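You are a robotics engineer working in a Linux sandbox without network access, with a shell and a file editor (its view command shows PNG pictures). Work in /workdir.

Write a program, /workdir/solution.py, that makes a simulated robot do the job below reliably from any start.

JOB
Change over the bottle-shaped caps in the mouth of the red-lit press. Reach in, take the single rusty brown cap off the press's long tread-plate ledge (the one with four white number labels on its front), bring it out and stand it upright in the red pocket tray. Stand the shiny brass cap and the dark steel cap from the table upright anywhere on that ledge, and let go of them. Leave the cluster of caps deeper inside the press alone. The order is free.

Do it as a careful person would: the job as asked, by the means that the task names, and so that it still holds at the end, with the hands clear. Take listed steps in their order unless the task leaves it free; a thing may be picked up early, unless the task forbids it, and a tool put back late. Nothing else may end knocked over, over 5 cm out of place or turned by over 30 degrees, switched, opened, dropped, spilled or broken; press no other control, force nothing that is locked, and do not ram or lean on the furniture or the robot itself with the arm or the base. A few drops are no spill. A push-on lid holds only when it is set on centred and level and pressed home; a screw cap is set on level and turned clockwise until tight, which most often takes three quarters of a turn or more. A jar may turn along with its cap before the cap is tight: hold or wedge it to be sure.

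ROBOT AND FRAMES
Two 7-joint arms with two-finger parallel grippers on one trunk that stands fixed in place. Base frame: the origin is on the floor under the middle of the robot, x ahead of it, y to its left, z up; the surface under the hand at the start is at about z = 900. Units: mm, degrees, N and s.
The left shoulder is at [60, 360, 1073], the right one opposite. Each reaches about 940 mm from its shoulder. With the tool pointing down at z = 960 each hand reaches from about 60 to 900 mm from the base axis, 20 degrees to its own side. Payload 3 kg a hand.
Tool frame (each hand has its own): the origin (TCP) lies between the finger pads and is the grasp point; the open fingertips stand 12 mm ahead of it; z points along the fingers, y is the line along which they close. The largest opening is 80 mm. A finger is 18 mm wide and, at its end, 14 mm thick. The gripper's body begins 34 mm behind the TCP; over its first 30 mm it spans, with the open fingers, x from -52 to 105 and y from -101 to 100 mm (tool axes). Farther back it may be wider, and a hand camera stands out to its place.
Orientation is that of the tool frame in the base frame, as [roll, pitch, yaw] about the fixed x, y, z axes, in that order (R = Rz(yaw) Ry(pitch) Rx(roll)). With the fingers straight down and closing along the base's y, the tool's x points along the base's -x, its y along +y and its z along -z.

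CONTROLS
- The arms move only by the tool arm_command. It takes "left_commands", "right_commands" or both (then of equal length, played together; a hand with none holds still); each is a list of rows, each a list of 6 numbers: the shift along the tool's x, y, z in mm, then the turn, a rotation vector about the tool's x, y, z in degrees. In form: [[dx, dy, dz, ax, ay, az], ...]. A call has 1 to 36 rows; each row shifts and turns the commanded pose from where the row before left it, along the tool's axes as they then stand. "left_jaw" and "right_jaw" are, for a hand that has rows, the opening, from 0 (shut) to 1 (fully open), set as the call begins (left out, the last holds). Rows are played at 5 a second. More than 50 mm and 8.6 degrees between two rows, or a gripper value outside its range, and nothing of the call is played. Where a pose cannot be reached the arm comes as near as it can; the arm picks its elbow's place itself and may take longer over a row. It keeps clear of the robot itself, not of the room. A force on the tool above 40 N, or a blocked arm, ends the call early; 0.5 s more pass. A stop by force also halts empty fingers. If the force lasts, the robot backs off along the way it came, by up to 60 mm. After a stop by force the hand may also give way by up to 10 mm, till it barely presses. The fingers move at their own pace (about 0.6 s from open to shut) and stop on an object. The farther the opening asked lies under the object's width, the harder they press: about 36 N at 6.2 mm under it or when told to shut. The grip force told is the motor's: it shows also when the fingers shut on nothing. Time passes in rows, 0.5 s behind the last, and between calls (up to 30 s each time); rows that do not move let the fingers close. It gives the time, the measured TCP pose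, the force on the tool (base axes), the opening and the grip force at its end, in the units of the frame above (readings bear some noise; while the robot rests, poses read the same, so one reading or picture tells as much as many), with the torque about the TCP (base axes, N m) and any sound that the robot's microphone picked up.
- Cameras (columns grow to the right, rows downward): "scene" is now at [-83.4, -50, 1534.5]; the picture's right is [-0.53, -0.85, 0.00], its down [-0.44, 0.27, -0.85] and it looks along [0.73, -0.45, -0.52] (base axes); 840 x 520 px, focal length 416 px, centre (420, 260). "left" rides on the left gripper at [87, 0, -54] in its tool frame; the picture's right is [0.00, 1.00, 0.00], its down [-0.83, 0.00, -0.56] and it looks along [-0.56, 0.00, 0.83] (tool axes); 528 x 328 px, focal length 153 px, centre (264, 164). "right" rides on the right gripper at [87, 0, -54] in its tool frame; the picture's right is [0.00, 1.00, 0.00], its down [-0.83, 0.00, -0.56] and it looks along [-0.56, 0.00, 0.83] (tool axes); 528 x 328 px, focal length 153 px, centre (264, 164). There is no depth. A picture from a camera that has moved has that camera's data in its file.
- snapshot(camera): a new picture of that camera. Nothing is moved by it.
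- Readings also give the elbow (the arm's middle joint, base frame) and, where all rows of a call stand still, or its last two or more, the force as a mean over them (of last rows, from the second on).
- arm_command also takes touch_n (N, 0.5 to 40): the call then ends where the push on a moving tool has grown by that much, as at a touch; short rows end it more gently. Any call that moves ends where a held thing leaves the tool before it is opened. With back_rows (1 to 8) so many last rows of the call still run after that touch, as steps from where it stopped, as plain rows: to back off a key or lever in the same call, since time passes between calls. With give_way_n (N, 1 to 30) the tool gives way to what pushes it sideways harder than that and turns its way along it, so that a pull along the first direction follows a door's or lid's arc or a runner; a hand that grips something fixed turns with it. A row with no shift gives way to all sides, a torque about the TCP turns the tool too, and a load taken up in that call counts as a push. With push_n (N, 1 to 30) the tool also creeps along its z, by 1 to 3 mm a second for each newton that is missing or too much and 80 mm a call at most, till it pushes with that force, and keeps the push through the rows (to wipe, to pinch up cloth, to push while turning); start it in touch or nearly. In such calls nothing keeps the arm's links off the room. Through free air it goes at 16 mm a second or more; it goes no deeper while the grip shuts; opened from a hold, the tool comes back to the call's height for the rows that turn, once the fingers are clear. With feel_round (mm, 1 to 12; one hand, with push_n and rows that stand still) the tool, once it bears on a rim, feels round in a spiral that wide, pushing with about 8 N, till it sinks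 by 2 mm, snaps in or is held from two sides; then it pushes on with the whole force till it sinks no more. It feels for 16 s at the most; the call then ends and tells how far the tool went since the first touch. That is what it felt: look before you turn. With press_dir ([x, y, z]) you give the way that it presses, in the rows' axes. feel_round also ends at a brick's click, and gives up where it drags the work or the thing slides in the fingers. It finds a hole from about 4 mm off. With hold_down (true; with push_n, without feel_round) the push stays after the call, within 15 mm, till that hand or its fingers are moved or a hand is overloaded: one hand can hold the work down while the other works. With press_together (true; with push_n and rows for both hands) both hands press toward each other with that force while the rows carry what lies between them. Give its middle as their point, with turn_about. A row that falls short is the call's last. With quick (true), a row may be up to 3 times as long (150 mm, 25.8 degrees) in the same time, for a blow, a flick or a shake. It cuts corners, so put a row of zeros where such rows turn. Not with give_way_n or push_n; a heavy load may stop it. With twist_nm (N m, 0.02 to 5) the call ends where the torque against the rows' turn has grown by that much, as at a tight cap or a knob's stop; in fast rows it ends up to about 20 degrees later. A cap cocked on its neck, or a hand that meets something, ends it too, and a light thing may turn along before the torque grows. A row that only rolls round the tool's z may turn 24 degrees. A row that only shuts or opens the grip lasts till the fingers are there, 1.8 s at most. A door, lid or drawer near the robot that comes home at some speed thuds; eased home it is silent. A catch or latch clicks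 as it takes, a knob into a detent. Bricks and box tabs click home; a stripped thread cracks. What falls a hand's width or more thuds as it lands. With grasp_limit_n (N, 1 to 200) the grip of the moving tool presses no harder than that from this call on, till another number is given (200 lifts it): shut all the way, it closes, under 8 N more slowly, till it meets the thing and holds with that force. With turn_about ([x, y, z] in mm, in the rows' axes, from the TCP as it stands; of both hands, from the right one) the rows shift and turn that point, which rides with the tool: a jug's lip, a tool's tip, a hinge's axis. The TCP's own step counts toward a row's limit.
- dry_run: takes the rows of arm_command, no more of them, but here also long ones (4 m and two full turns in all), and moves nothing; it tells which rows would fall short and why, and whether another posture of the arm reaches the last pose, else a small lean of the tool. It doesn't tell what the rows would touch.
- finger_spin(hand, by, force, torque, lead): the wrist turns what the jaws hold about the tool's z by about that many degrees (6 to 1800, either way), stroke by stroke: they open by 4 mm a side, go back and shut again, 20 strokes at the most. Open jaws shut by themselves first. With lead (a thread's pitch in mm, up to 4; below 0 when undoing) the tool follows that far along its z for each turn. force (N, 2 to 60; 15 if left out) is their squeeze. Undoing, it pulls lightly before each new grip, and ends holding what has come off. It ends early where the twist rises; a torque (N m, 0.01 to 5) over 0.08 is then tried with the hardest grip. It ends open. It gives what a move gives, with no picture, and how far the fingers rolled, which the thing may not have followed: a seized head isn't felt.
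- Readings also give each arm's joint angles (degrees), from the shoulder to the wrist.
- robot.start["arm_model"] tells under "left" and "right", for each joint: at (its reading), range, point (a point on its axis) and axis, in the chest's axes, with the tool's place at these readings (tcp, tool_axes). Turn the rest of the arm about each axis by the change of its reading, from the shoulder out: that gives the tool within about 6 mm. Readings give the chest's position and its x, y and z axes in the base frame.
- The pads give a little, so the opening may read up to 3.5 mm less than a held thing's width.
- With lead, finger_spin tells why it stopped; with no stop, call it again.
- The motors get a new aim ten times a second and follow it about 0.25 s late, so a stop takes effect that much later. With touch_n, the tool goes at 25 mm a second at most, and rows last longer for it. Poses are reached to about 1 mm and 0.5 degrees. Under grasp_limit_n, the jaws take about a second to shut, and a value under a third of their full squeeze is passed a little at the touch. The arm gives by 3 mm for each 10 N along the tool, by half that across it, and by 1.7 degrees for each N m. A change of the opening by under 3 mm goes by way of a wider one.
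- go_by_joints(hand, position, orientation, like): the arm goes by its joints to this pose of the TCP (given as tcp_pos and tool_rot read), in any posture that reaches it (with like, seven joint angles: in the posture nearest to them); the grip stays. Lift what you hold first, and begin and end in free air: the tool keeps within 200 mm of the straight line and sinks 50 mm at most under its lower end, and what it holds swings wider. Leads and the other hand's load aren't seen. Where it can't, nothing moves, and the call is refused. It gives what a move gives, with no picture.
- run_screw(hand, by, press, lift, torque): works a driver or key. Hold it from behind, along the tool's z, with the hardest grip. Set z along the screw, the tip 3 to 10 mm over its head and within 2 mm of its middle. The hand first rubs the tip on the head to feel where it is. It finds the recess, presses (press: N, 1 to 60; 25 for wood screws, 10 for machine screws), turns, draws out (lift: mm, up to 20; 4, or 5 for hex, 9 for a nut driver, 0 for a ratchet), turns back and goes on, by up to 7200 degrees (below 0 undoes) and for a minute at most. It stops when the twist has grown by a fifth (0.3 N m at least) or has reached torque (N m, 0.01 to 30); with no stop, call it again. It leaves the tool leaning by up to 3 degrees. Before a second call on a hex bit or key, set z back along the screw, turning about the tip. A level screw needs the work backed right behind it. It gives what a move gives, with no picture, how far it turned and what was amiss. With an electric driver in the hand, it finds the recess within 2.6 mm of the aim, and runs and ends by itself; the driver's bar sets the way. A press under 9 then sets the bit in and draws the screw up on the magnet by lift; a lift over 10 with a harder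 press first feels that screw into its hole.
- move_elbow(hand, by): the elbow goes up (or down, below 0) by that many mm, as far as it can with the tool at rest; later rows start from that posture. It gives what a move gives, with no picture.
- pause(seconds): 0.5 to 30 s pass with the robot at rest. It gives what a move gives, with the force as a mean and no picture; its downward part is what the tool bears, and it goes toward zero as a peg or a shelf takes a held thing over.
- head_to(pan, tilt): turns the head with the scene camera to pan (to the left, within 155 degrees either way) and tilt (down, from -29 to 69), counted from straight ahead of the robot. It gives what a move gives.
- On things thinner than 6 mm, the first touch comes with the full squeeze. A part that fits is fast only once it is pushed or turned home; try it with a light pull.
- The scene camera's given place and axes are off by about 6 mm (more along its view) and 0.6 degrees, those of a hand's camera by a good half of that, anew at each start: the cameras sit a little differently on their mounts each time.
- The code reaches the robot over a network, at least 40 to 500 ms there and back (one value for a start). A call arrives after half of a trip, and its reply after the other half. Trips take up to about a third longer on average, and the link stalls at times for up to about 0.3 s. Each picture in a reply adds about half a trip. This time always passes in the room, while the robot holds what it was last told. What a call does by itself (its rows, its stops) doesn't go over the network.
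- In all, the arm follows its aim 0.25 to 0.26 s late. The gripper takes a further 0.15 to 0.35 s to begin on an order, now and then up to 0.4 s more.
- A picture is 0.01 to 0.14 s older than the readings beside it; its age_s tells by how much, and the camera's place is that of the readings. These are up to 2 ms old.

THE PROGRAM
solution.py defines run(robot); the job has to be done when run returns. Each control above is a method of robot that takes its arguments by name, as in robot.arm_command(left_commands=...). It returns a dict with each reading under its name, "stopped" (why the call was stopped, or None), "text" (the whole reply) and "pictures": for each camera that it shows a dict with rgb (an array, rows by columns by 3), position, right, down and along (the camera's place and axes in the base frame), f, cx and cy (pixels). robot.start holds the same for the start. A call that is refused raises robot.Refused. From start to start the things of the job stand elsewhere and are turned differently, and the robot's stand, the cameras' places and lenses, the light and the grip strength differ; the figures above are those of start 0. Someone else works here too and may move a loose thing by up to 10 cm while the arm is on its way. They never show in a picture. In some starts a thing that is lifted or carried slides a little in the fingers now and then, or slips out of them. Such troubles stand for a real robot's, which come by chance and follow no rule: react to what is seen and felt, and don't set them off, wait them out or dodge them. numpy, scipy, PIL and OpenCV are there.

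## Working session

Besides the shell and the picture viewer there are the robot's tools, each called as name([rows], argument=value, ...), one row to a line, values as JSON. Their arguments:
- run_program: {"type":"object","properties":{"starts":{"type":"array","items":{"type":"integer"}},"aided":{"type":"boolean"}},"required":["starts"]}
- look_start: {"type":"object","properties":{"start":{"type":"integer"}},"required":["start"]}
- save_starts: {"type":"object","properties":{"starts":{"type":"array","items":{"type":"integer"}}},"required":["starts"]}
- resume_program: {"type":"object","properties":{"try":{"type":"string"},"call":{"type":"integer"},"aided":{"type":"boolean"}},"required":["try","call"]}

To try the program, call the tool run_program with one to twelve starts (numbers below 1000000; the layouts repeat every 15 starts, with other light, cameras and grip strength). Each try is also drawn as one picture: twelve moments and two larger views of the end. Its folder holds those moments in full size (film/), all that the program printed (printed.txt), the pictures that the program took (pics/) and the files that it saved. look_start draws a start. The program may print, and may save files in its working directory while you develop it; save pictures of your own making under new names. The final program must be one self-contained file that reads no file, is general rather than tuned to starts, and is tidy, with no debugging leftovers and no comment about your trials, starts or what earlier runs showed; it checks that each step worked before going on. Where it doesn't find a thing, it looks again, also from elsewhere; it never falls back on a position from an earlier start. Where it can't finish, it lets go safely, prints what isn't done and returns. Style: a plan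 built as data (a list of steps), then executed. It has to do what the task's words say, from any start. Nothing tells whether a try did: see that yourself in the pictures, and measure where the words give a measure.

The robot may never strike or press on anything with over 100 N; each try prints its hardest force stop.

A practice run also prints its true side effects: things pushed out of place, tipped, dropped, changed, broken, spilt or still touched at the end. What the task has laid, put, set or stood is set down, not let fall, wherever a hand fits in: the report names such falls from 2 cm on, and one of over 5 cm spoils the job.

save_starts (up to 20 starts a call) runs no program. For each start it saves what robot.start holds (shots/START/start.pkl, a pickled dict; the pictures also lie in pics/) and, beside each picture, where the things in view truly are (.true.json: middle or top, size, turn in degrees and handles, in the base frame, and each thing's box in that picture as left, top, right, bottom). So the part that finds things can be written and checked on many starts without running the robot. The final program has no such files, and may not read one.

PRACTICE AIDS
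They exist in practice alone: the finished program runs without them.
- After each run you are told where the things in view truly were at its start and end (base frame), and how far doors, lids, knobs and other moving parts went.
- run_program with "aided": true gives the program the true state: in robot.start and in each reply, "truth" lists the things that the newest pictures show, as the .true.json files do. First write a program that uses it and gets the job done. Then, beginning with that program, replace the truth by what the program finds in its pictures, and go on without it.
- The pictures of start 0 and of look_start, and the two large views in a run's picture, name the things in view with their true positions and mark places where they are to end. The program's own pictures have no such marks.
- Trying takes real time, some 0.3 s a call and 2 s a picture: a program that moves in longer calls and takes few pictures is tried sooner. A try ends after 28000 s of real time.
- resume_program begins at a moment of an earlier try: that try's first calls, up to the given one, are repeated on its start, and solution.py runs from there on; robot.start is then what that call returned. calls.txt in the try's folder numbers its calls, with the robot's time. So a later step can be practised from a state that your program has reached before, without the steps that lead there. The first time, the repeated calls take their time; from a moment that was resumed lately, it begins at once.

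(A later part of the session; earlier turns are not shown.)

View /workdir/runs/041_start477/film.png

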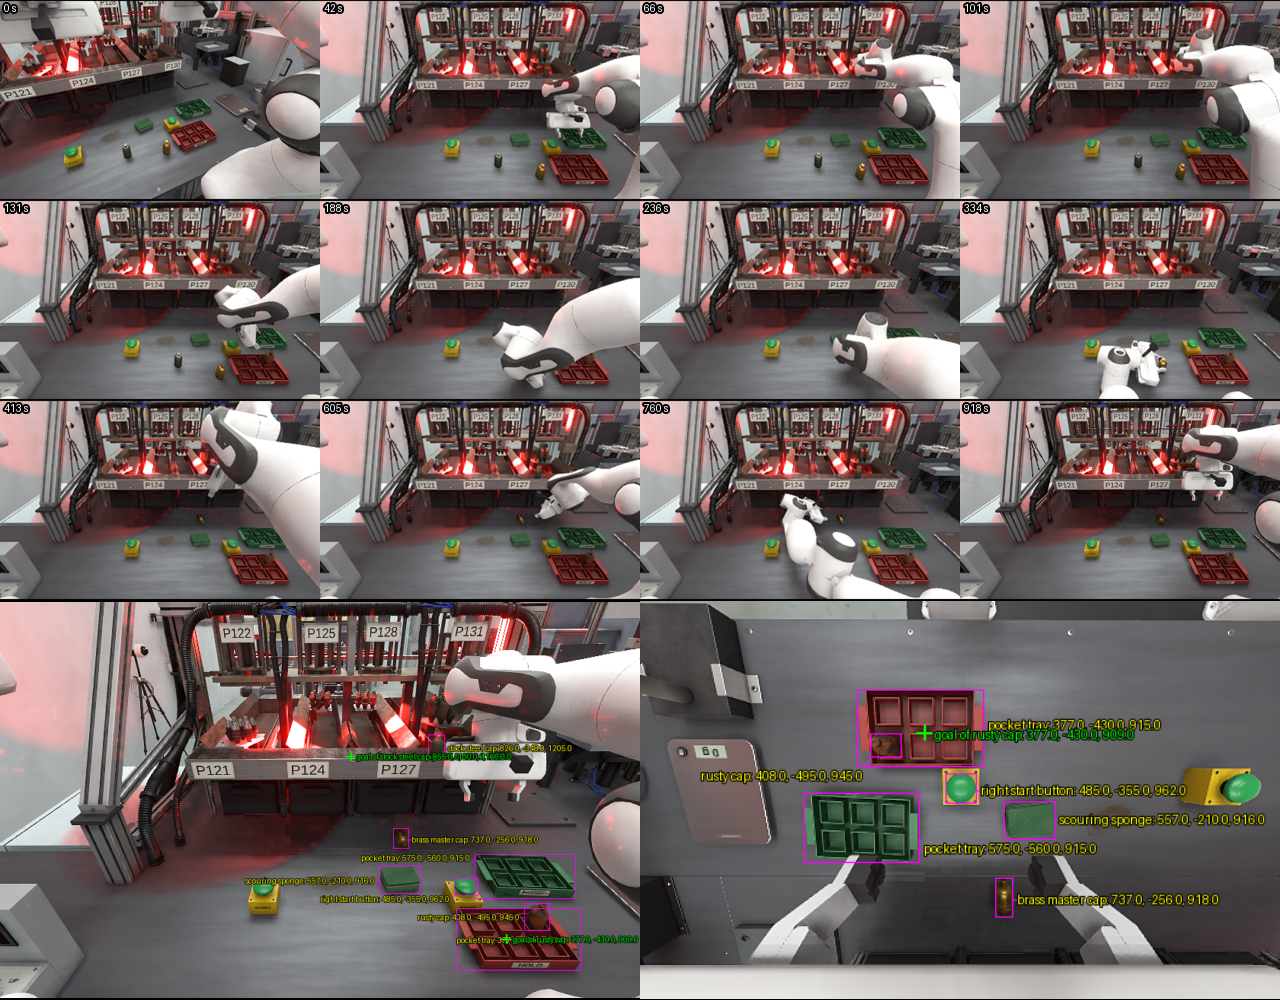

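```bash
cd /workdir/dev; cat src/40_job.py
```

```text
# ---------------------------------------------------------------- the cell

KINDS = {"rusty": "in the tray", "brass": "on the ledge", "steel": "on the ledge"}


class Cell:
    """Where things were last seen."""
    UPRIGHT_BONUS = 0.07

    def __init__(self, tray, ledge):
        self.tray, self.ledge = tray, ledge
        self.caps = {}
        self.clutter = Clutter(tray.origin)

    def spaces(self):
        return [table_space(self.ledge), ledge_space(self.ledge)]

    def caps_but(self, but):
        return [cap for kind, cap in self.caps.items() if kind != but]

    def obstacles(self, but):
        tray = Box.within(self.tray, (*-TRAY_HALF, 0), (*TRAY_HALF, TRAY_HEIGHT))
        return furniture(self.ledge) + [tray, self.clutter] + self.caps_but(but)

    def best_cap(self, view, kind, least, near=None):
        """The likeliest pose of a cap in a view, if it agrees well enough with the picture; else None."""
        found = resting_caps(view, kind, TABLE_Z, table_space(self.ledge))
        if view.camera.origin[2] > LEDGE_Z + CAP_HEIGHT:
            found += [(cap, agreement) for cap, agreement in resting_caps(view, kind, LEDGE_Z, ledge_space(self.ledge))
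                      if abs(self.ledge.into(cap.middle)[0]) < LEDGE_HALF[0] + 8]
        found = [(agreement + self.UPRIGHT_BONUS * cap.upright, cap) for cap, agreement in found
                 if agreement > least and view.shows([cap.middle])[0]
                 and all(other.distance(cap.middle) > 8 for other in start_buttons(self.ledge) + self.caps_but(kind))
                 and (near is None or np.linalg.norm(cap.middle - near) < 150)]
        return max(found, key=itemgetter(0), default=(0, None))[1]

    def notice(self, view, but=None):
        """Takes note of the green things, and of caps that are new or have been moved."""
        self.clutter.update(view)
        for kind in KINDS:
            cap = None if kind == but else self.best_cap(view, kind, 0.74)
            if cap is None:
                continue
            expected = kind == "rusty" and kind not in self.caps and cap.middle[2] > LEDGE_Z
            if self.ledge.into(cap.middle)[0] > -GLOW_REACH and not expected:
                continue    # in the red glow, the steel cap and the rusty one look alike
            well_seen = unit(view.camera.origin - cap.middle)[2] > 0.55 and view.shows([cap.foot, cap.top]).all()
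            if kind not in self.caps or (well_seen and np.linalg.norm(cap.middle - self.caps[kind].middle) > 45):
                self.caps[kind] = cap

    def pockets(self):
        return self.tray.out_of([(x, y, POCKET_Z - TABLE_Z) for x, y in POCKETS])

    def in_place(self, kind):
        cap = self.caps[kind]
        if kind == "rusty":
            offsets = self.pockets() - cap.foot
            return cap.upright and np.hypot(*offsets[:, :2].T).min() < 12 and abs(offsets[0, 2]) < 12
        return cap.upright and (np.abs(self.ledge.into(cap.foot)) < [*LEDGE_HALF - 8, 12]).all()

    def nearest_cap(self, spot, but):
        return min((np.linalg.norm(spot - cap.middle) for cap in self.caps_but(but)), default=np.inf)

    def pocket_spots(self, but):
        """The pockets, as (place, penalty); the best leave room to pick up the other caps."""
        return [(spot, 0.15 * max(260 - self.nearest_cap(spot, but), 0)) for spot in self.pockets()]

    def ledge_spots(self, but, near):
        """Places on the ledge with room for the hand, as (place, penalty); those near its ends are worst."""
        spots = {y: self.ledge.out_of([LEDGE_LANE, y, 0]) for y in range(-400, 401, 25)}
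        return [(spot, 0.02 * abs(spot[1] - near[1]) + 0.08 * max(abs(y) - 250, 0))
                for y, spot in spots.items() if self.nearest_cap(spot, but) > 140]

    def table_spots(self, but, near):
        """The best few places on the table with room around them, as (place, penalty)."""
        spots = self.ledge.out_of(list(product(range(-560, -240, 40), range(-560, 400, 40), [TABLE_Z - LEDGE_Z])))
        free = room(self.obstacles(but)[1:], spots + 15 * UP)
        penalties = 0.3 * np.maximum(130 - free, 0) + 0.05 * np.linalg.norm((spots - near) * LEVEL, axis=1)
        return [(spots[k], penalties[k]) for k in np.argsort(penalties)[:16] if free[k] > 60]

    def lookouts(self, offset):
        """Views (target, azimuth, dip, distance) that together show the ledge and the table, also under the ledge."""
        table = TABLE_Z - LEDGE_Z
        rows = [(-20, 0, (-330, -50, 230), (0, 75, 260)),
                (-500, table, (-480, -200, 80, 330), (180, 88, 330)),
                (-250, table, (-550, -250, 50, 300), (0, 70, 380)),
                (-50, table, (-450, -180, 90), (0, 45, 315))]
        return [(self.ledge.out_of([x, y + offset, z]), *aim) for x, z, ys, aim in rows for y in ys]


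# ----------------------------------------------------------------- the job

class Job:
    """The robot at work. Each public method is a step of the plan and raises Setback if it fails."""
    HEAD_AIMS = [(0, 30), (30, 30), (-15, 30), (15, 40), (-30, 35), (40, 25), (-10, 45), (-55, 35), (55, 35)]
    TRAY_VIEWS = [(180, 88, 330), (110, 85, 210), (250, 85, 210), (180, 65, 228)]
    POCKET_TRIES = (0.0, 2.5, -2.5, 5.0, -5.0)
    EASY_REACH = 820.0

    def __init__(self, robot):
        self.robot = robot
        self.hands = [Hand(robot, side) for side in ("left", "right")]
        self.hand, self.idle = self.hands
        self.main = None        # the hand on the side of the tray
        self.cell = None
        self.kind = None        # the cap that is being worked on
        self.held = None        # its pose in the tool frame, while it is gripped
        self.misses = 0         # how often it has failed to come to rest from this grip
        self.doubt = False      # whether it may have moved since it was seen
        self.retreat = None     # a free pose that the hand can reach in a straight line
        self.fallen = set()     # the caps that have slipped out, and have not been set down since
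        self.given_up = []      # a cap is listed for each step that failed with it
        self.checked = set()    # the caps that were seen in their places after the last grip
        self.search_offsets = cycle((0, 100, -100))

    # ---- moving and looking

    def _planner(self, on_tool, but, extra=()):
        robot = self.idle.arm.as_boxes(self.idle.joints) + [hand.arm.pedestal() for hand in self.hands]
        return Planner(self.hand.arm, on_tool, self.cell.obstacles(but) + robot + self.hand.bumps + list(extra))

    def _go(self, offers, opening=OPEN):
        """Goes to the beginning of the best of some (route, penalty), and returns that route."""
        planner = self._planner(hand_balls(opening), self.kind)
        traveller = self._planner(hand_balls(OPEN, self.held), self.kind if self.held else None, self.cell.spaces())
        for margin, most in ((35, 12), (15, 24)):
            for route, posture in islice(planner.choices(offers, self.hand.joints), most):
                way = traveller.way(self.hand.joints, posture, margin)
                if way:
                    self.retreat = None
                    if all(self.hand.swing(q) for q in way):
                        self.retreat = route[0]
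                        return route
        raise Unreachable("the arm finds no way there")

    def _choose_hand(self, cap):
        """The main hand does the work, unless a cap is far from it and nearer to the other one."""
        spans = {hand: np.linalg.norm(cap.middle - hand.arm.shoulder) for hand in self.hands}
        if self.hand is (self.main if spans[self.main] < self.EASY_REACH else min(spans, key=spans.get)):
            return
        self._go([([self.hand.parking], 0)])
        self.hand, self.idle, self.retreat = self.idle, self.hand, None
        if not self.hand.lens:
            view = self._survey(self.hand.home, 180, 88, 330)
            self.hand.lens = {"grey": table_grey(view, self.hand.home)}

    def _look(self):
        self.hand.rest()
        picture = self.robot.snapshot(camera=self.hand.side)["pictures"][self.hand.side]
        view = View(picture, self.hand.width, **self.hand.lens)
        view.mark_press(self.cell.ledge)
        return view

    def _look_from(self, offers):
        self._go(offers)
        view = self._look()
        if self.hand.lens:
            self.cell.notice(view, but=self.kind)
        return view

    def _survey(self, *aim):
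        """Looks at a place, with the hand outside the spaces where unseen things may stand."""
        return self._look_from([offer for offer in view_routes(*aim) if hand_gap(self.cell.spaces(), offer[0][0]) > 0])

    def _head_views(self):
        for pan, tilt in self.HEAD_AIMS:
            self.robot.head_to(pan=pan, tilt=tilt)
            yield View(self.robot.snapshot(camera="scene")["pictures"]["scene"])

    def _see_tray(self, view):
        tray = find_tray(view, self.cell.tray)
        if tray is None:
            raise Setback("the tray is not where it was")
        self.cell.tray = tray

    def _glimpse_tray(self, view):
        """From close by, too little of the tray may be in sight; its last sighting then stands."""
        with suppress(Setback):
            self._see_tray(view)

    # ---- steps that get to know the cell

    def find_places(self):
        for hand in self.hands:
            hand.glide(hand.parking, step=40)
        tray = ledge = None
        for view in chain([View(self.robot.start["pictures"]["scene"])], self._head_views()):
            tray = tray or spot_tray(view)
            ledge = ledge or match_ledge(view, (650, 1150), (-900, 1100), len(LABELS))
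            if tray and ledge:
                self.hand, self.idle = sorted(self.hands, key=lambda hand: np.linalg.norm(hand.home - tray.origin))
                self.main, self.cell = self.hand, Cell(tray, ledge)
                return
        raise Setback("the tray or the ledge is not to be seen")

    def calibrate_camera(self):
        sightings = []
        for aim in self.TRAY_VIEWS * 3:
            view = self._survey(self.cell.tray.origin, *aim)
            sighting = sight_tray(view, self.cell.tray)
            if sighting is None:
                continue
            self.cell.tray, traced = sighting
            sightings = sightings[1 - len(self.TRAY_VIEWS):] + [(view, traced)]
            calibration = len(sightings) == len(self.TRAY_VIEWS) and calibrate(sightings, self.cell.tray)
            if calibration:
                mount, self.cell.tray = calibration
                widest = max((view for view, _ in sightings), key=lambda view: view.camera.origin[2])
                widest.grey = table_grey(widest, self.cell.tray.origin)
                self.hand.lens = {"mount": mount, "grey": widest.grey}
                self.cell.notice(widest)
                return
        raise Setback("the views of the tray do not agree")

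    def measure_ledge(self):
        shoulder = self.cell.ledge.into(self.hand.arm.shoulder)[1]
        for offset in (0, 150, -150):
            target = self.cell.ledge.out_of([-20, np.clip(shoulder + offset, -270, 270), 0])
            view = self._survey(target, 0, 50, 330, 20)
            ledge = find_ledge(view, self.cell.ledge)
            if ledge is not None:
                self.cell.ledge = ledge
                self.cell.caps.pop("rusty", None)   # only now can it be told from the brown things behind the ledge
                view.mark_press(ledge)
                self.cell.notice(view)
                return
        raise Setback("the labels of the ledge are not to be seen")

    # ---- finding a cap

    def _close_views(self, cap, dip):
        return close_view_routes(cap.middle, self.cell.obstacles(self.kind), 0, dip)

    def _inspect(self, near):
        """A cap's pose from two close views, or None if it is not there."""
        self._choose_hand(near)
        first = self._look_from(self._close_views(near, 85))
        near = self.cell.best_cap(first, self.kind, 0.5, near.middle)
        if near is None:
            return None
        sight = unit(first.camera.origin - near.middle)
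        second = self._look_from([(route, penalty) for route, penalty in self._close_views(near, 50)
                                  if 0.5 < unit(route[0].out_of(HAND_CAMERA.origin) - near.middle) @ sight < 0.85])
        cap, agreement = cap_from_views([first, second], self.kind, near)
        return settled(cap) if agreement > 0.56 else None

    def _search(self, near):
        """Looks over the table and the ledge, beginning near a place."""
        lookouts = self.cell.lookouts(next(self.search_offsets))
        for aim in sorted(lookouts, key=lambda aim: np.linalg.norm(aim[0] - near)):
            with suppress(Unreachable):
                rough = self.cell.best_cap(self._survey(*aim), self.kind, 0.62)
                cap = rough and self._inspect(rough)
                if cap:
                    return cap
        raise Setback("it is nowhere to be seen")

    def _locate(self):
        """Makes sure that the pose of the cap is known well enough to plan a grasp."""
        cap = self.cell.caps.get(self.kind)
        if cap is None or self.doubt or not cap.upright:
            near = self.hand.pose.origin if cap is None else cap.middle
            self.cell.caps.pop(self.kind, None)
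            self.cell.caps[self.kind] = (cap and self._inspect(cap)) or self._search(near)
        self.doubt = False

    def _still_there(self, view, cap):
        """A cap as it is seen now, if it is about where and how it was; else the new sighting is noted."""
        if cap.upright:
            seen = self.cell.best_cap(view, self.kind, 0.55, cap.middle)
        else:
            seen, agreement = fit_cap([Patch(view, self.kind, cap.middle)], cap, SLIDES_AND_SWIVELS)
            seen = seen if agreement > 0.6 else None
        if seen is not None:
            self.cell.caps[self.kind] = seen
            if seen.axis @ cap.axis > 0.95 and np.linalg.norm((seen.foot - cap.foot) * LEVEL) < 15:
                return cap.shifted((seen.foot - cap.foot) * LEVEL)
        raise Setback("the cap is not where it was")

    # ---- handling a cap

    def _close_on_standing(self, cap, grasp):
        """Goes round an upright cap, centres on it by its bore and grips it; returns its pose in the hand."""
        self.hand.glide(grasp, step=15)
        top = find_top(self._look(), cap, 10)
        if top is None:
            raise Setback("the cap does not stand between the fingers")
        self.hand.glide(grasp.shifted(top - cap.top), step=5)
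        self.hand.grip()
        return cap.shifted(top - cap.top).into(self.hand.pose)

    def _close_on_lying(self, cap, grasp, opening):
        """Feels its way round a lying cap and grips it; returns its pose in the hand."""
        self.hand.set_jaw(opening)
        self.hand.glide(grasp.shifted(45 * unit(self.hand.pose.origin - grasp.origin)), step=15)
        if self.hand.creep(grasp, 3.0) and np.linalg.norm(self.hand.pose.origin - grasp.origin) > 5:
            raise Setback("the fingers met something beside the cap")
        self.hand.grip()
        return squared(cap.into(self.hand.pose))

    def _go_to_grasp(self, cap):
        """Goes to where the best grasp of a cap begins; returns its route, and the opening that it needs."""
        around = self.cell.obstacles(self.kind), self.cell.ledge
        if cap.upright:
            return self._go(grasp_routes(cap, standing_grasps(cap, self.kind), *around)), OPEN
        for skew, opening in LYING_GRIPS:
            with suppress(Unreachable):
                grasps = lying_grasps(cap, self.kind, skew, opening)
                return self._go(grasp_routes(cap, grasps, *around), opening), opening
        raise Unreachable("the fingers cannot get round the cap")

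    def _pick(self):
        cap = self.cell.caps[self.kind]
        self._choose_hand(cap)
        (hover, grasp, drawn, lifted, *away), opening = self._go_to_grasp(cap)
        view = self._look()
        self.cell.notice(view, but=self.kind)
        seen = self._still_there(view, cap)
        aim = grasp.shifted(seen.foot - cap.foot)
        self.checked.clear()
        self.misses = 0
        try:
            self.held = self._close_on_standing(seen, aim) if cap.upright else self._close_on_lying(seen, aim, opening)
        except Setback:
            self.hand.set_jaw(opening)
            self.hand.glide(hover)
            raise
        gripped = self.hand.pose
        if self.cell.in_place(self.kind):   # it fell there, and only has to be set down properly
            self.hand.glide(gripped.shifted(10 * UP), step=10)
            self.hand.creep(gripped.shifted(-6 * UP))
            return self._release()
        draw, lift = drawn.origin - grasp.origin, lifted.origin - grasp.origin
        try:
            self.hand.glide(gripped.shifted(draw * UP), gripped.shifted(draw), gripped.shifted(lift))
        except Setback:
            self.retreat = hover.shifted((self.hand.pose.origin - grasp.origin) * LEVEL)
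            raise
        self.retreat = away[0]
        self.hand.glide(*away, step=25)
        self._check_hold()

    def _nudge(self):
        """Pushes a lying cap out of a place where the fingers cannot get round it."""
        cap = self.cell.caps[self.kind]
        self.cell.clutter.make_way(cap)
        obstacles = self.cell.obstacles(self.kind) + brinks(self.cell.ledge)
        hover, start, end, _ = self._go(nudge_routes(cap, obstacles, self.hand.home), SHUT)
        seen = self._still_there(self._look(), cap)
        self.doubt = True
        self.hand.set_jaw(SHUT)
        if not self.hand.creep(start.shifted(seen.foot - cap.foot), 5.0):
            if start.origin[2] > cap.middle[2] + CAP_RADIUS + RAKE_HOVER:
                self.hand.creep(self.hand.pose.shifted(-2 * RAKE_HOVER * UP), 1.0)
                self.hand.glide(self.hand.pose.shifted(-RAKE_BITE * UP))
            began = self.hand.pose
            self.hand.creep(began.shifted(end.origin - start.origin), 5.0, touch=15.0)
            self.cell.caps[self.kind] = seen.shifted((self.hand.pose.origin - began.origin) * LEVEL / 2)
            self.hand.glide(self.hand.pose.shifted(15 * UP), step=10)
            hover = hover.shifted(self.hand.pose.origin - start.origin)
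        self.hand.glide(hover)
        self.hand.set_jaw(OPEN)

    def _check_hold(self):
        """Looks at how the cap sits in the fingers, and returns that view."""
        view = self._look()
        if 20 < standing_tilt(self.held) < 80:
            self.held = held_cap(view, self.kind, self.hand.pose, self.held) or self.held
        return view

    def _hover(self, offers, tray_matters=False):
        """Carries the cap to just above where it is to be set down; returns the pose for that."""
        *lead, above, pose = self._go([(route, penalty + 0.2 * exposure(route[0].origin, self.cell.ledge))
                                       for route, penalty in offers])
        before = self.held
        view = self._check_hold()
        self.cell.notice(view, but=self.kind)
        if tray_matters:
            was = self.cell.tray.origin
            self._see_tray(view)
            if np.linalg.norm(self.cell.tray.origin - was) > 8:
                raise Setback("the tray has been moved")
        if self.held.axis @ before.axis < 0.997 or np.linalg.norm(self.held.foot - before.foot) > 8:
            raise Slip("the cap slid in the fingers")
        self.retreat = lead[-1]
        self.hand.glide(*lead[1:], above, step=25)
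        return pose

    def _touch_down(self, level, slack):
        """Lowers the cap till it touches; tells whether that was within so many mm of a level."""
        def height():
            cap = self.held.out_of(self.hand.pose)
            return min(cap.foot[2], cap.top[2]) - CAP_RADIUS * np.hypot(*cap.axis[:2]) - level

        touched = self.hand.creep(self.hand.pose.shifted(-(height() + slack + 6) * UP))
        return touched and abs(height()) < slack

    def _release(self):
        """Lets go and draws back; a cap that should stand is looked at."""
        cap = settled(self.held.out_of(self.hand.pose))
        self.cell.caps[self.kind], self.held = cap, None
        self.fallen.discard(self.kind)
        self.hand.set_jaw(OPEN)
        self.hand.glide(backed(self.hand.pose))
        if cap.upright:
            self._still_there(self._look(), cap)

    def _put_in_tray(self):
        pose = self._hover(standing_routes(self.held, self.cell.pocket_spots(self.kind)), tray_matters=True)
        for offset in self.POCKET_TRIES:
            self._glimpse_tray(self._check_hold())
            foot = self.held.out_of(self.hand.pose).foot
            shift = min((self.cell.pockets() - foot) * LEVEL, key=np.linalg.norm)
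            above = self.hand.pose.shifted(shift + offset * unit(pose.axes[:, 2] * LEVEL))
            self.hand.glide(above, step=5)
            if self._touch_down(POCKET_Z, 10):
                self._glimpse_tray(self._look())
                self.cell.caps[self.kind] = self.held.out_of(self.hand.pose)
                if self.cell.in_place(self.kind):
                    return self._release()
            self.hand.glide(above, step=10)
        self.misses += 1
        raise Setback("the cap does not go into a pocket")

    def _put_on_level(self, level, offers):
        self._hover(offers)
        above = self.hand.pose
        if not self._touch_down(level, 28 if self.misses else 16):      # a miss suggests that the cap has slid
            self.hand.glide(above, step=10)
            self.misses += 1
            raise Setback("the cap did not come to rest where it should")
        self._release()

    def _put_on_ledge(self):
        spots = self.cell.ledge_spots(self.kind, self.hand.arm.shoulder)
        self._put_on_level(LEDGE_Z, ledge_routes(self.held, spots, self.cell.ledge))

    def _put_on_table(self):
        """Stands the cap on the table, or else lays it there, to be gripped anew."""
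        spots = self.cell.table_spots(self.kind, (self.hand.home + self.main.home) / 2)
        if regrips_needed(self.held, self.kind) < 2 and self.misses < 2:
            with suppress(Unreachable):
                return self._put_on_level(TABLE_Z, standing_routes(self.held, spots))
        self._put_on_level(TABLE_Z, laying_routes(self.held, spots))

    def _put(self):
        if regrips_needed(self.held, self.kind) == 0 and not self.misses:
            with suppress(Unreachable):
                if self.kind != "rusty":
                    return self._put_on_ledge()
                if self.hand is self.main:
                    return self._put_in_tray()
        self._put_on_table()

    # ---- steps that do the work

    def move_cap(self, kind):
        self.kind = kind
        for _ in range(14):
            if self.held is not None:
                self._put()
                continue
            self._locate()
            if self.cell.in_place(kind) and kind not in self.fallen:
                return
            try:
                self._pick()
            except Unreachable:
                if self.cell.caps[kind].upright:
                    raise
                self._nudge()
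        raise Setback("it takes too many grips")

    def check_cap(self, kind):
        """Looks at a cap once more, and puts it right if need be."""
        if kind in self.checked or self.given_up.count(kind) > 1:
            return
        self.kind = kind
        if self.held is None and not self.doubt and kind in self.cell.caps and self.cell.in_place(kind):
            self._choose_hand(self.cell.caps[kind])
            view = self._look_from(self._close_views(self.cell.caps[kind], 70))
            if kind == "rusty":
                self._see_tray(view)
            self._still_there(view, self.cell.caps[kind])
        self.move_cap(kind)
        self.checked.add(kind)

    def clear_hand(self):
        self.kind = None
        self._go(view_routes(self.hand.home, 180, 88, 400))

    def recover(self):
        """Gets ready to try a step again."""
        if not self.hand.holding:
            if self.held is not None:
                self.held = None
                self.cell.caps.pop(self.kind, None)
                self.fallen.add(self.kind)
            self.hand.gripping = False
            if self.retreat is not None:
                with suppress(Setback):
                    self.hand.glide(self.retreat)
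            self.hand.set_jaw(OPEN)
        self.doubt = self.held is None

    def give_up(self):
        """Ends a step that has failed, and sets down what the hand still holds."""
        self.given_up.append(self.kind)
        if self.held is not None:
            with suppress(Setback):
                self._put_on_table()
        if self.held is not None:
            with suppress(Setback):
                self.hand.creep(self.hand.pose.shifted((TABLE_Z - self.hand.pose.origin[2]) * UP))
                self._release()
        self.recover()
        self.doubt = False


def settled(cap):
    """A cap that nearly stands or lies on the table or on the ledge does so exactly."""
    if cap.upright:
        axis, height, within = UP, CAP_HEIGHT / 2, 12
    elif abs(cap.axis[2]) < 0.2:
        axis, height, within = unit(cap.axis * LEVEL), CAP_RADIUS, 7
    else:
        return cap
    sinks = np.array([TABLE_Z, LEDGE_Z]) + height - cap.middle[2]
    sink = next(iter(sinks[np.abs(sinks) < within]), 0)
    return Cap.around(cap.middle + sink * UP, axis)


# ---------------------------------------------------------------- the plan

@dataclass
class Step:
    what: str
    action: Callable
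    arguments: tuple = ()
    tries: int = 5
    vital: bool = False


MOST_SLIPS = 20
MOVES = [Step(f"stand the {kind} cap {KINDS[kind]}", Job.move_cap, (kind,)) for kind in ("rusty", "steel", "brass")]
CHECKS = [Step(f"check the {kind} cap", Job.check_cap, (kind,), tries=3) for kind in ("brass", "steel", "rusty")]
PLAN = [
    Step("find the tray and the ledge", Job.find_places, tries=2, vital=True),
    Step("calibrate the hand's camera on the tray", Job.calibrate_camera, tries=3, vital=True),
    Step("measure the ledge", Job.measure_ledge, tries=2, vital=True),
    *MOVES,
    *CHECKS * 3,    # the later rounds look again only if a cap had to be put right in between
    Step("take the hand clear", Job.clear_hand, tries=2),
]


def carry_out(job, step):
    """Tries a step till it works; tells whether it did."""
    failures = slips = 0
    while failures < step.tries and slips < MOST_SLIPS:
        try:
            step.action(job, *step.arguments)
            return True
        except Setback as setback:
            print(f"{step.what}: {setback}")
            slips += isinstance(setback, Slip)
            failures += not isinstance(setback, Slip)
            job.recover()
    job.give_up()
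    return False


def run(robot):
    job = Job(robot)
    for step in PLAN:
        if not carry_out(job, step) and step.vital:
            break
    undone = [f"the {kind} cap is not known to stand {KINDS[kind]}" for kind in KINDS if kind not in job.checked]
    print("Not done: " + "; ".join(undone) if undone else "All three caps stand in their places.")
```

```bash
cd /workdir/dev; cat src/38_routes.py; cat src/10_head.py
```

```text
# ------------------------------------------------------------------ routes
# Each function offers routes to choose from, as (list of tool poses, penalty).

GRIP_HEIGHT = 45.0
TILT_PENALTIES = {45: 0, 50: 1, 55: 3, 60: 6, 38: 12, 28: 50}
LYING_GRIPS = [(0, 54.0), (15, 62.0), (25, 70.0), (35, OPEN), (0, 47.0)]    # the fingers' skew to the cap, and opening
NUDGE_LEANS = [(0, 0), (0, 20), (0, 45), (180, -20), (180, 0), (180, 45), *product((90, -90), (0, 35, 50)),
               *product((180, 160, -160, 140, -140), (54, 60, 66))]     # the fingers' azimuth to the way, and tilt
RAKE_ANGLES = (12, 23, 35, 44)      # how far behind the top of a cap the fingertips bear on it; the farther the better
RAKE_HOVER = 7.0        # a rake begins so far above the cap, and goes the rest by touch
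RAKE_BITE = 2.0         # and then presses in so far
EASE = 12.0
LIFT = 42.0
CARRY_HEIGHT = 110.0    # over the table: a cap passes over what stands there, and does not fall far if it slips


def backed(pose):
    """Drawn back along the fingers: clear of a cap, and with the camera above it."""
    return pose.shifted(-100 * pose.axes[:, 2] + 10 * UP)


def raised(pose):
    """Drawn back, and so high that a held cap passes over standing ones."""
    return backed(pose).shifted(30 * UP)


def ducked(pose):
    """Drawn back almost level, so as to come out from under the ledge."""
    return pose.shifted(-170 * heading(azimuth_of(pose.axes[:, 2])) + 30 * UP)


def down_from_ledge(lifted, ledge):
    """From just above the ledge: out over its lip, and down in front of it to where caps are carried."""
    foremost = (ledge.into(lifted.out_of(OPEN_HAND[:, :3]))[:, 0] + OPEN_HAND[:, 3]).max()
    foremost = max(foremost, ledge.into(lifted.origin)[0] + 55)     # the held cap
    out = lifted.shifted((LEDGE_FRONT - 28 - foremost) * ledge.axes[:, 0])
    return [out, out.shifted((TABLE_Z + CARRY_HEIGHT - LEDGE_Z - LIFT) * UP)]


def viewing(target, azimuth, dip, distance):
    """The tool pose from which the camera looks at a target, and sees it above the fingers."""
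    axes = tilted(azimuth, 112 - dip)
    eye = target - distance * (np.cos(np.radians(dip)) * heading(azimuth) - np.sin(np.radians(dip)) * UP)
    return Pose(eye - axes @ HAND_CAMERA.origin, axes)


def view_routes(target, azimuth, dip, distance, spread=40):
    return [([viewing(target, azimuth + turn, dip - flatter, distance)], 0.4 * abs(turn) + 0.8 * flatter)
            for turn in np.linspace(-spread, spread, 9) for flatter in (0, 10, 20)]


def close_view_routes(target, obstacles, azimuth, dip):
    """Views from all round that have a free line of sight; those from an azimuth and a dip are best."""
    offers = []
    for turn, slope, distance in product(range(-180, 180, 20), (85, 70, 60, 50, 40, 30), (210, 290)):
        pose = viewing(target, azimuth + turn, slope, distance)
        sight = target + np.linspace(0.25, 1, 12)[:, None] * (pose.out_of(HAND_CAMERA.origin) - target)
        if room(obstacles, sight).min() > 15:
            offers.append(([pose], 0.1 * abs(turn) + 0.8 * abs(slope - dip) + 0.2 * distance))
    return offers


def grip_height(held):
    return -held.foot @ held.axis


def standing_tilt(held):
    """The tilt of the tool at which a held cap is upright."""
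    return np.degrees(np.arctan2(held.axis[0], -held.axis[2]))


def regrips_needed(held, kind):
    """0 if a cap so held can go to its place; 1 if it has to be stood on the table first; 2 if laid there."""
    room_below = ((OPEN_HAND[:, :3] - held.foot) @ held.axis - OPEN_HAND[:, 3]).min()
    if room_below < 7:
        return 2
    tilt = standing_tilt(held)
    camera_above, camera_below = 33 < tilt < 66 and room_below > 21, -50 < tilt < -33
    if kind == "rusty":     # it goes into a pocket only if it sits firmly and the camera sees its top
        return 0 if camera_above and grip_height(held) < 60 else 1
    return 0 if camera_above or camera_below else 1


def fits_in_hand(held, opening):
    """Tells whether a cap so placed clears the palm, and the fingers as they go round it."""
    heights, radii = CAP_PROFILE
    nearest_palm = (held.foot[2] + heights * held.axis[2] - radii * np.hypot(*held.axis[:2])).min()
    pad_edges = np.array(list(product((-9, 9), (-opening / 2, opening / 2), range(-30, 13, 6))))
    return nearest_palm > -31 and held.distance(pad_edges).min() > 3


def squared(held):
    """A cap turns square to the fingers as they close on it."""
    axis = unit(held.axis * (1, 0, 1))
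    return Cap((held.foot + grip_height(held) * (held.axis - axis)) * (1, 0, 1), axis)


def standing_grasps(cap, kind):
    """Tool poses round an upright cap, as (pose, penalty); on the way to the ledge, the hand should turn little."""
    turning = 0.0 if kind == "rusty" else 0.15
    return [(Pose(cap.foot + GRIP_HEIGHT * cap.axis, tilted(azimuth, tilt)), penalty + turning * abs(azimuth))
            for azimuth, (tilt, penalty) in product(range(-180, 180, 10), TILT_PENALTIES.items())]


def lying_grasps(cap, kind, skew, opening):
    """Tool poses round a lying cap, askew to it by so many degrees, as (pose, penalty)."""
    grasps = []
    turns = {way + side * skew for way in (0, 180) for side in (-1, 1)}
    tilts = range(-20, 61, 8) if skew else range(-28, 61, 4)
    on_a_tray = TRAY_HEIGHT < cap.middle[2] - TABLE_Z < 2 * TRAY_HEIGHT
    above_axis = (1, 5, 8) if on_a_tray else (1, 5)
    for turn, tilt, height, above in product(sorted(turns), tilts, (49, 38, 26, 14), above_axis):
        grasp = Pose(cap.foot + height * cap.axis + above * UP, tilted(azimuth_of(cap.axis) + turn, tilt))
        held = cap.into(grasp)
        if fits_in_hand(held, opening) and (not skew or 20 < height < 45):
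            regrips = regrips_needed(squared(held), kind)
            grasps.append((grasp, 45 * regrips + 0.3 * abs(tilt) * (regrips == 2) + 2.5 * above + 9 * (height < 20)))
    return grasps


def exposure(point, ledge):
    """How far a point lies beyond the table's lane, toward the front edge."""
    return max(TABLE_LANE - ledge.into(point)[0], 0)


def first_moves(cap, obstacles, ledge):
    """The shifts that ease a cap off its place, and then draw it away from the brink as far as there is room."""
    x, _, z = ledge.into(cap.middle)
    ease = (LIFT if cap.upright and z < 0 else EASE) * UP
    wanted = min(LEDGE_LANE - x, 0) if z > 0 else exposure(cap.middle, ledge)
    draws = np.outer(np.linspace(0, wanted, 11), ledge.axes[:, 0])
    spine = cap.foot + ease + np.outer((CAP_RADIUS, 40, 60), cap.axis)
    free = room(obstacles, spine + draws[1:, None]).min(1) > CAP_RADIUS + 10
    return ease, draws[np.cumprod(free).sum()]


def grasp_routes(cap, grasps, obstacles, ledge):
    """Ways to pick a cap up with one of some (pose, penalty): hover, grasp, draw in, lift, bring away."""
    routes = []
    x, _, z = ledge.into(cap.middle)
    ease, inward = first_moves(cap, obstacles, ledge)
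    draws = [(inward, 0), (0 * inward, 0.4 * np.linalg.norm(inward))] if inward.any() else [(inward, 0)]
    for (grasp, penalty), (draw, extra) in product(grasps, draws):
        lifted = grasp.shifted(draw + LIFT * UP)
        if z > 0:
            away = down_from_ledge(lifted, ledge)
        else:
            away = [raised(grasp) if x > TABLE_LANE + 80 else grasp.shifted(draw + CARRY_HEIGHT * UP)]
        routes.append(([backed(grasp), grasp, grasp.shifted(ease + draw), lifted, *away], penalty + extra))
        if z < 0 and x > TABLE_LANE and grasp.axes[2, 0] > 0.45:
            eased = grasp.shifted(EASE * UP)
            routes.append(([ducked(grasp), grasp, eased, eased, ducked(grasp)], penalty + 70))
    return routes


def nudge_starts(cap, azimuth):
    """Poses of the shut fingers, behind a lying cap or over it, to move it toward an azimuth, as (pose, penalty)."""
    way = heading(azimuth)
    lengthways = cap.axis @ way
    behind = cap.middle - (22 + (CAP_HEIGHT / 2 if abs(lengthways) > 0.5 else CAP_RADIUS)) * way
    for lean, tilt in NUDGE_LEANS:
        axes = tilted(azimuth + lean, tilt)
        yield Pose(behind + 2 * UP, axes), 0
        if lengthways > -0.5:
            yield Pose(behind + 21 * UP, axes), 4      # this clears a lip
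        tips = np.array(list(product((-9, 9), (-14, 14), [12]))) @ axes.T
        for angle in (0,) if abs(lengthways) > 0.5 else RAKE_ANGLES:
            normal = np.cos(np.radians(angle)) * UP - np.sin(np.radians(angle)) * way
            if axes[:, 2] @ normal < 0:
                touching = tips[tips @ normal < (tips @ normal).min() + 1].mean(0)
                contact = cap.foot + 28 * cap.axis + CAP_RADIUS * normal
                yield Pose(contact - touching + RAKE_HOVER * UP, axes), 120 - 2 * angle


def nudge_approaches(cap, azimuth):
    """The ways to those poses that keep clear of the cap, as (hover, start, penalty)."""
    return [(hover, start, penalty + extra) for start, penalty in nudge_starts(cap, azimuth)
            for hover, extra in ((backed(start), 0), (ducked(start), 20))
            if all(hand_gap([cap], start.shifted(back * unit(hover.origin - start.origin)), SHUT_HAND) > -3
                   for back in range(0, 71, 14))]


def nudge_routes(cap, obstacles, toward):
    """Ways to push or rake a lying cap into the open: hover, at the cap, moved, drawn back."""
    routes = []
    outline = cap.foot + np.outer((10, 30, 50), cap.axis) + 5 * UP
    for azimuth in azimuth_of(cap.axis) + np.arange(0, 360, 90):
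        approaches = nudge_approaches(cap, azimuth)
        for length in (18, 35, 60, 90, 130, 180):
            push = length * heading(azimuth)
            passing = room(obstacles, outline + np.linspace(0, 1, 8)[:, None, None] * push).min(1)
            if passing.min() < min(passing[0] - 3, CAP_RADIUS):
                break
            grasps = [Pose(cap.middle + push + 7 * UP, tilted(azimuth_of(cap.axis) + turn, tilt))
                      for turn, tilt in product((0, 180), (0, 25, 45))]
            cramped = max(8 - max(hand_gap(obstacles, grasp) for grasp in grasps), 0)
            cost = 3 * cramped + 0.1 * length + 0.1 * np.linalg.norm(cap.middle + push - toward)
            stroke = push + 8 * heading(azimuth)
            routes += [([hover, start, start.shifted(stroke), hover.shifted(stroke + 15 * UP)], cost + penalty)
                       for hover, start, penalty in approaches]
    return routes


def setting_route(pose):
    """The way to set a cap down: draw near, hover, set down."""
    return [raised(pose), pose.shifted(LIFT * UP), pose]


def standing_routes(held, spots, azimuths=range(0, 360, 15)):
    """Ways to stand a held cap on one of some (place, penalty), with the fingers pointing toward an azimuth."""
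    tilt = standing_tilt(held)
    turns = [tilted(azimuth + 180 * (tilt < 0), tilt) for azimuth in azimuths]
    return [(setting_route(Pose(spot - axes @ held.foot, axes)), penalty) for spot, penalty in spots for axes in turns]


def ledge_routes(held, spots, ledge):
    """Ways to stand a held cap on the ledge: draw near below it, rise, hover, set down."""
    return [([*reversed(down_from_ledge(above, ledge)), above, pose], penalty)
            for (_, above, pose), penalty in standing_routes(held, spots, range(-40, 41, 10))]


def laying_routes(held, spots):
    """Ways to lay a held cap on one of some (place, penalty); it is best picked up with its neck toward the press."""
    turns = [tilted(azimuth, standing_tilt(held) % 180 - 90) for azimuth in range(0, 360, 20)]
    just_above = (CAP_RADIUS + 10) * UP     # the rest of the way is gone by touch
    return [(setting_route(Pose(spot + just_above - axes @ held.middle, axes)),
             penalty + 0.4 * abs(azimuth_of(axes @ held.axis))) for spot, penalty in spots for axes in turns]


"""Change over the caps of the red-lit press.

The rusty cap goes from the ledge into a pocket of the red tray; the brass cap
and the steel cap go from the table onto the ledge. The arm on the side of the
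tray does the work, with the hand tilted so that it reaches the ledge and its
camera looks down on the cap. A cap that slips out is looked for and picked up
again, by the other arm if need be. The steps are listed in PLAN, at the end.
Units are mm, degrees and N, in the base frame unless said otherwise.
"""
from contextlib import suppress
from dataclasses import dataclass
from functools import cache
from itertools import chain, cycle, islice, product
from operator import itemgetter
from typing import Callable

import cv2
import numpy as np
from scipy.ndimage import distance_transform_edt, map_coordinates
from scipy.sparse.csgraph import dijkstra
from scipy.spatial.transform import Rotation

UP = np.array([0.0, 0.0, 1.0])
LEVEL = np.array([1.0, 1.0, 0.0])

# Sizes of the things. Where they stand is measured anew in every run.
TABLE_Z = 900.0
LEDGE_Z = 1166.0
LEDGE_HALF = np.array([60.0, 480.0])
LEDGE_FRONT = -76.0
LEDGE_LANE = -30.0     # where caps are raised and lowered, well away from the ledge's open back
TABLE_LANE = -480.0    # the same for the table and its front edge
GLOW_REACH = 280.0
POCKET_Z = TABLE_Z + 6.0
TRAY_HALF = np.array([68.0, 116.0])
TRAY_BODY_HALF = np.array([68.0, 99.0])
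TRAY_HEIGHT = 30.0
POCKET_HALF = np.array([23.0, 23.0])
POCKET_RIM = 26.0
POCKETS = [(x, y) for x in (-31.5, 31.5) for y in (-63.0, 0.0, 63.0)]
CAP_RADIUS = 18.2
CAP_HEIGHT = 78.0
OPEN, SHUT = 80.0, 0.0
GRIPPING = 29.5        # the full squeeze on a cap's body; the fingers cannot snap onto its neck and flick it away
PARKING = np.array([280.0, 450.0, 1440.0])


class Setback(Exception):
    """A step went wrong; it may be tried again after a fresh look."""


class Slip(Setback):
    """The cap has moved in the fingers, or has left them."""


class Unreachable(Setback):
    """None of the routes on offer can be taken."""


# ---------------------------------------------------------------- geometry

def unit(v):
    return v / np.linalg.norm(v, axis=-1, keepdims=True)


def heading(degrees):
    return np.array([np.cos(np.radians(degrees)), np.sin(np.radians(degrees)), 0.0])


def azimuth_of(vector):
    return np.degrees(np.arctan2(vector[1], vector[0]))


def about_z(degrees):
    return np.column_stack([heading(degrees), heading(degrees + 90), UP])


def outside(beyond):
    """The signed distance from a solid, given how far a point lies beyond each pair of its faces."""
    return np.linalg.norm(np.maximum(beyond, 0), axis=-1) + np.minimum(beyond.max(-1), 0)


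def tilted(azimuth, tilt):
    """Tool axes with the fingers leaning from straight down toward azimuth, camera on top."""
    sin, cos = np.sin(np.radians(tilt)), np.cos(np.radians(tilt))
    x = cos * heading(azimuth) + sin * UP
    z = sin * heading(azimuth) - cos * UP
    return np.column_stack([x, np.cross(z, x), z])


@dataclass
class Pose:
    """An origin and the axes (as columns) of a frame."""
    origin: np.ndarray
    axes: np.ndarray

    @staticmethod
    def level(x, y, z, yaw):
        return Pose(np.array([x, y, z], float), about_z(yaw))

    @property
    def yaw(self):
        return azimuth_of(self.axes[:, 0])

    def out_of(self, local):
        return np.asarray(local) @ self.axes.T + self.origin

    def into(self, points):
        return (np.asarray(points) - self.origin) @ self.axes

    def shifted(self, by):
        return Pose(self.origin + by, self.axes)


@dataclass
class Cap:
    """The middle of a cap's foot, and the direction from there to its neck."""
    foot: np.ndarray
    axis: np.ndarray

    @staticmethod
    def around(middle, axis):
        return Cap(middle - axis * CAP_HEIGHT / 2, axis)

    @property
    def middle(self):
        return self.foot + self.axis * CAP_HEIGHT / 2

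    @property
    def top(self):
        return self.foot + self.axis * CAP_HEIGHT

    @property
    def upright(self):
        return self.axis[2] > np.cos(np.radians(12))

    def shifted(self, by):
        return Cap(self.foot + by, self.axis)

    def out_of(self, frame):
        return Cap(frame.out_of(self.foot), frame.axes @ self.axis)

    def into(self, frame):
        return Cap(frame.into(self.foot), self.axis @ frame.axes)

    def distance(self, points):
        height = (points - self.foot) @ self.axis
        radial = np.linalg.norm(points - self.foot - height[..., None] * self.axis, axis=-1)
        return np.min([outside(np.stack([radial - radius, np.abs(height - top / 2) - top / 2], -1))
                       for radius, top in ((CAP_RADIUS + 2, 60), (11, CAP_HEIGHT + 1))], 0)


@dataclass
class Box:
    """An obstacle."""
    centre: Pose
    half: np.ndarray

    @staticmethod
    def within(frame, low, high):
        low, high = np.array(low, float), np.array(high, float)
        return Box(Pose(frame.out_of((low + high) / 2), frame.axes), (high - low) / 2)

    def distance(self, points):
        return outside(np.abs(self.centre.into(points)) - self.half)


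def room(obstacles, points):
    """How far each point is from the nearest obstacle."""
    return np.min([obstacle.distance(points) for obstacle in obstacles], 0)


# The hand's camera in the tool frame, and a finger's sections from its tip back:
# z, inner and outer y from the pad's face, and half its width in x.
HAND_CAMERA = Pose(np.array([87.0, 0.0, -54.0]), np.array([[0, -0.8257, -0.564], [1, 0, 0], [0, -0.564, 0.8257]]))
FINGER = [(12, 0, 14, 9), (-10, 0, 15, 9), (-24, 6, 25, 11), (-40, 6, 36, 12)]


def furniture(ledge):
    """What is fixed in the cell, set out from the middle of the ledge's top."""
    table = TABLE_Z - LEDGE_Z
    spans = [
        ((-700, -2000, table - 60), (500, 2000, table)),            # table top
        ((LEDGE_FRONT, -510, -56), (75, 530, 0)),                   # ledge
        ((LEDGE_FRONT, -510, 0), (-69, 530, 20)),                   # lip along its front
        ((LEDGE_FRONT, -510, 0), (75, -495, 20)),                   # lips at its ends
        ((LEDGE_FRONT, 510, 0), (75, 530, 20)),
        ((70, -520, table), (500, 700, -50)),                       # below it: bins, their handles, and posts
        ((61, -520, table), (90, 700, table + 138)),
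        ((48, -520, table + 100), (90, 700, table + 126)),
        *[((48, y - 14, table), (90, y + 14, -50)) for y in range(-510, 511, 255)],
        ((85, -700, table), (500, 700, 45)),                        # chutes behind it
        ((130, -700, table), (500, 700, 900)),                      # inside of the press
        ((-300, 540, table), (130, 900, 900)),                      # post and hoses
        ((-850, 620, table), (-540, 1100, 10)),                     # control desk
        ((-675, -825, table), (-500, -660, table + 42)),            # height gauge: base, column and head
        ((-560, -770, table), (-510, -715, 60)),
        ((-650, -790, table + 125), (-510, -690, 60)),
        ((-465, -840, table), (-230, -660, table + 28)),            # scale
        ((-25, -810, table), (130, -555, table + 18)),              # foot plate of the press
        ((-700, -2000, table), (500, -890, 90)),                    # pan and stands
    ]
    return [Box.within(ledge, low, high) for low, high in spans] + start_buttons(ledge)


def start_buttons(ledge):
    table = TABLE_Z - LEDGE_Z
    return [Box.within(ledge, (-408, y - 38, table), (-332, y + 38, table + 78)) for y in (-255, 255)]


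def brinks(ledge):
    """The edges over which a cap could roll."""
    table = TABLE_Z - LEDGE_Z
    return [Box.within(ledge, (-900, -2000, table), (-650, 2000, table + 60)),
            Box.within(ledge, (40, -510, 0), (90, 530, 60))]


def table_space(ledge):
    """Where loose things may be on the table."""
    return Box.within(ledge, (-700, -890, TABLE_Z - LEDGE_Z), (50, 620, TABLE_Z - LEDGE_Z + 85))


def ledge_space(ledge):
    """Where loose things may be on the ledge."""
    return Box.within(ledge, (-80, -505, 0), (85, 525, 85))
```

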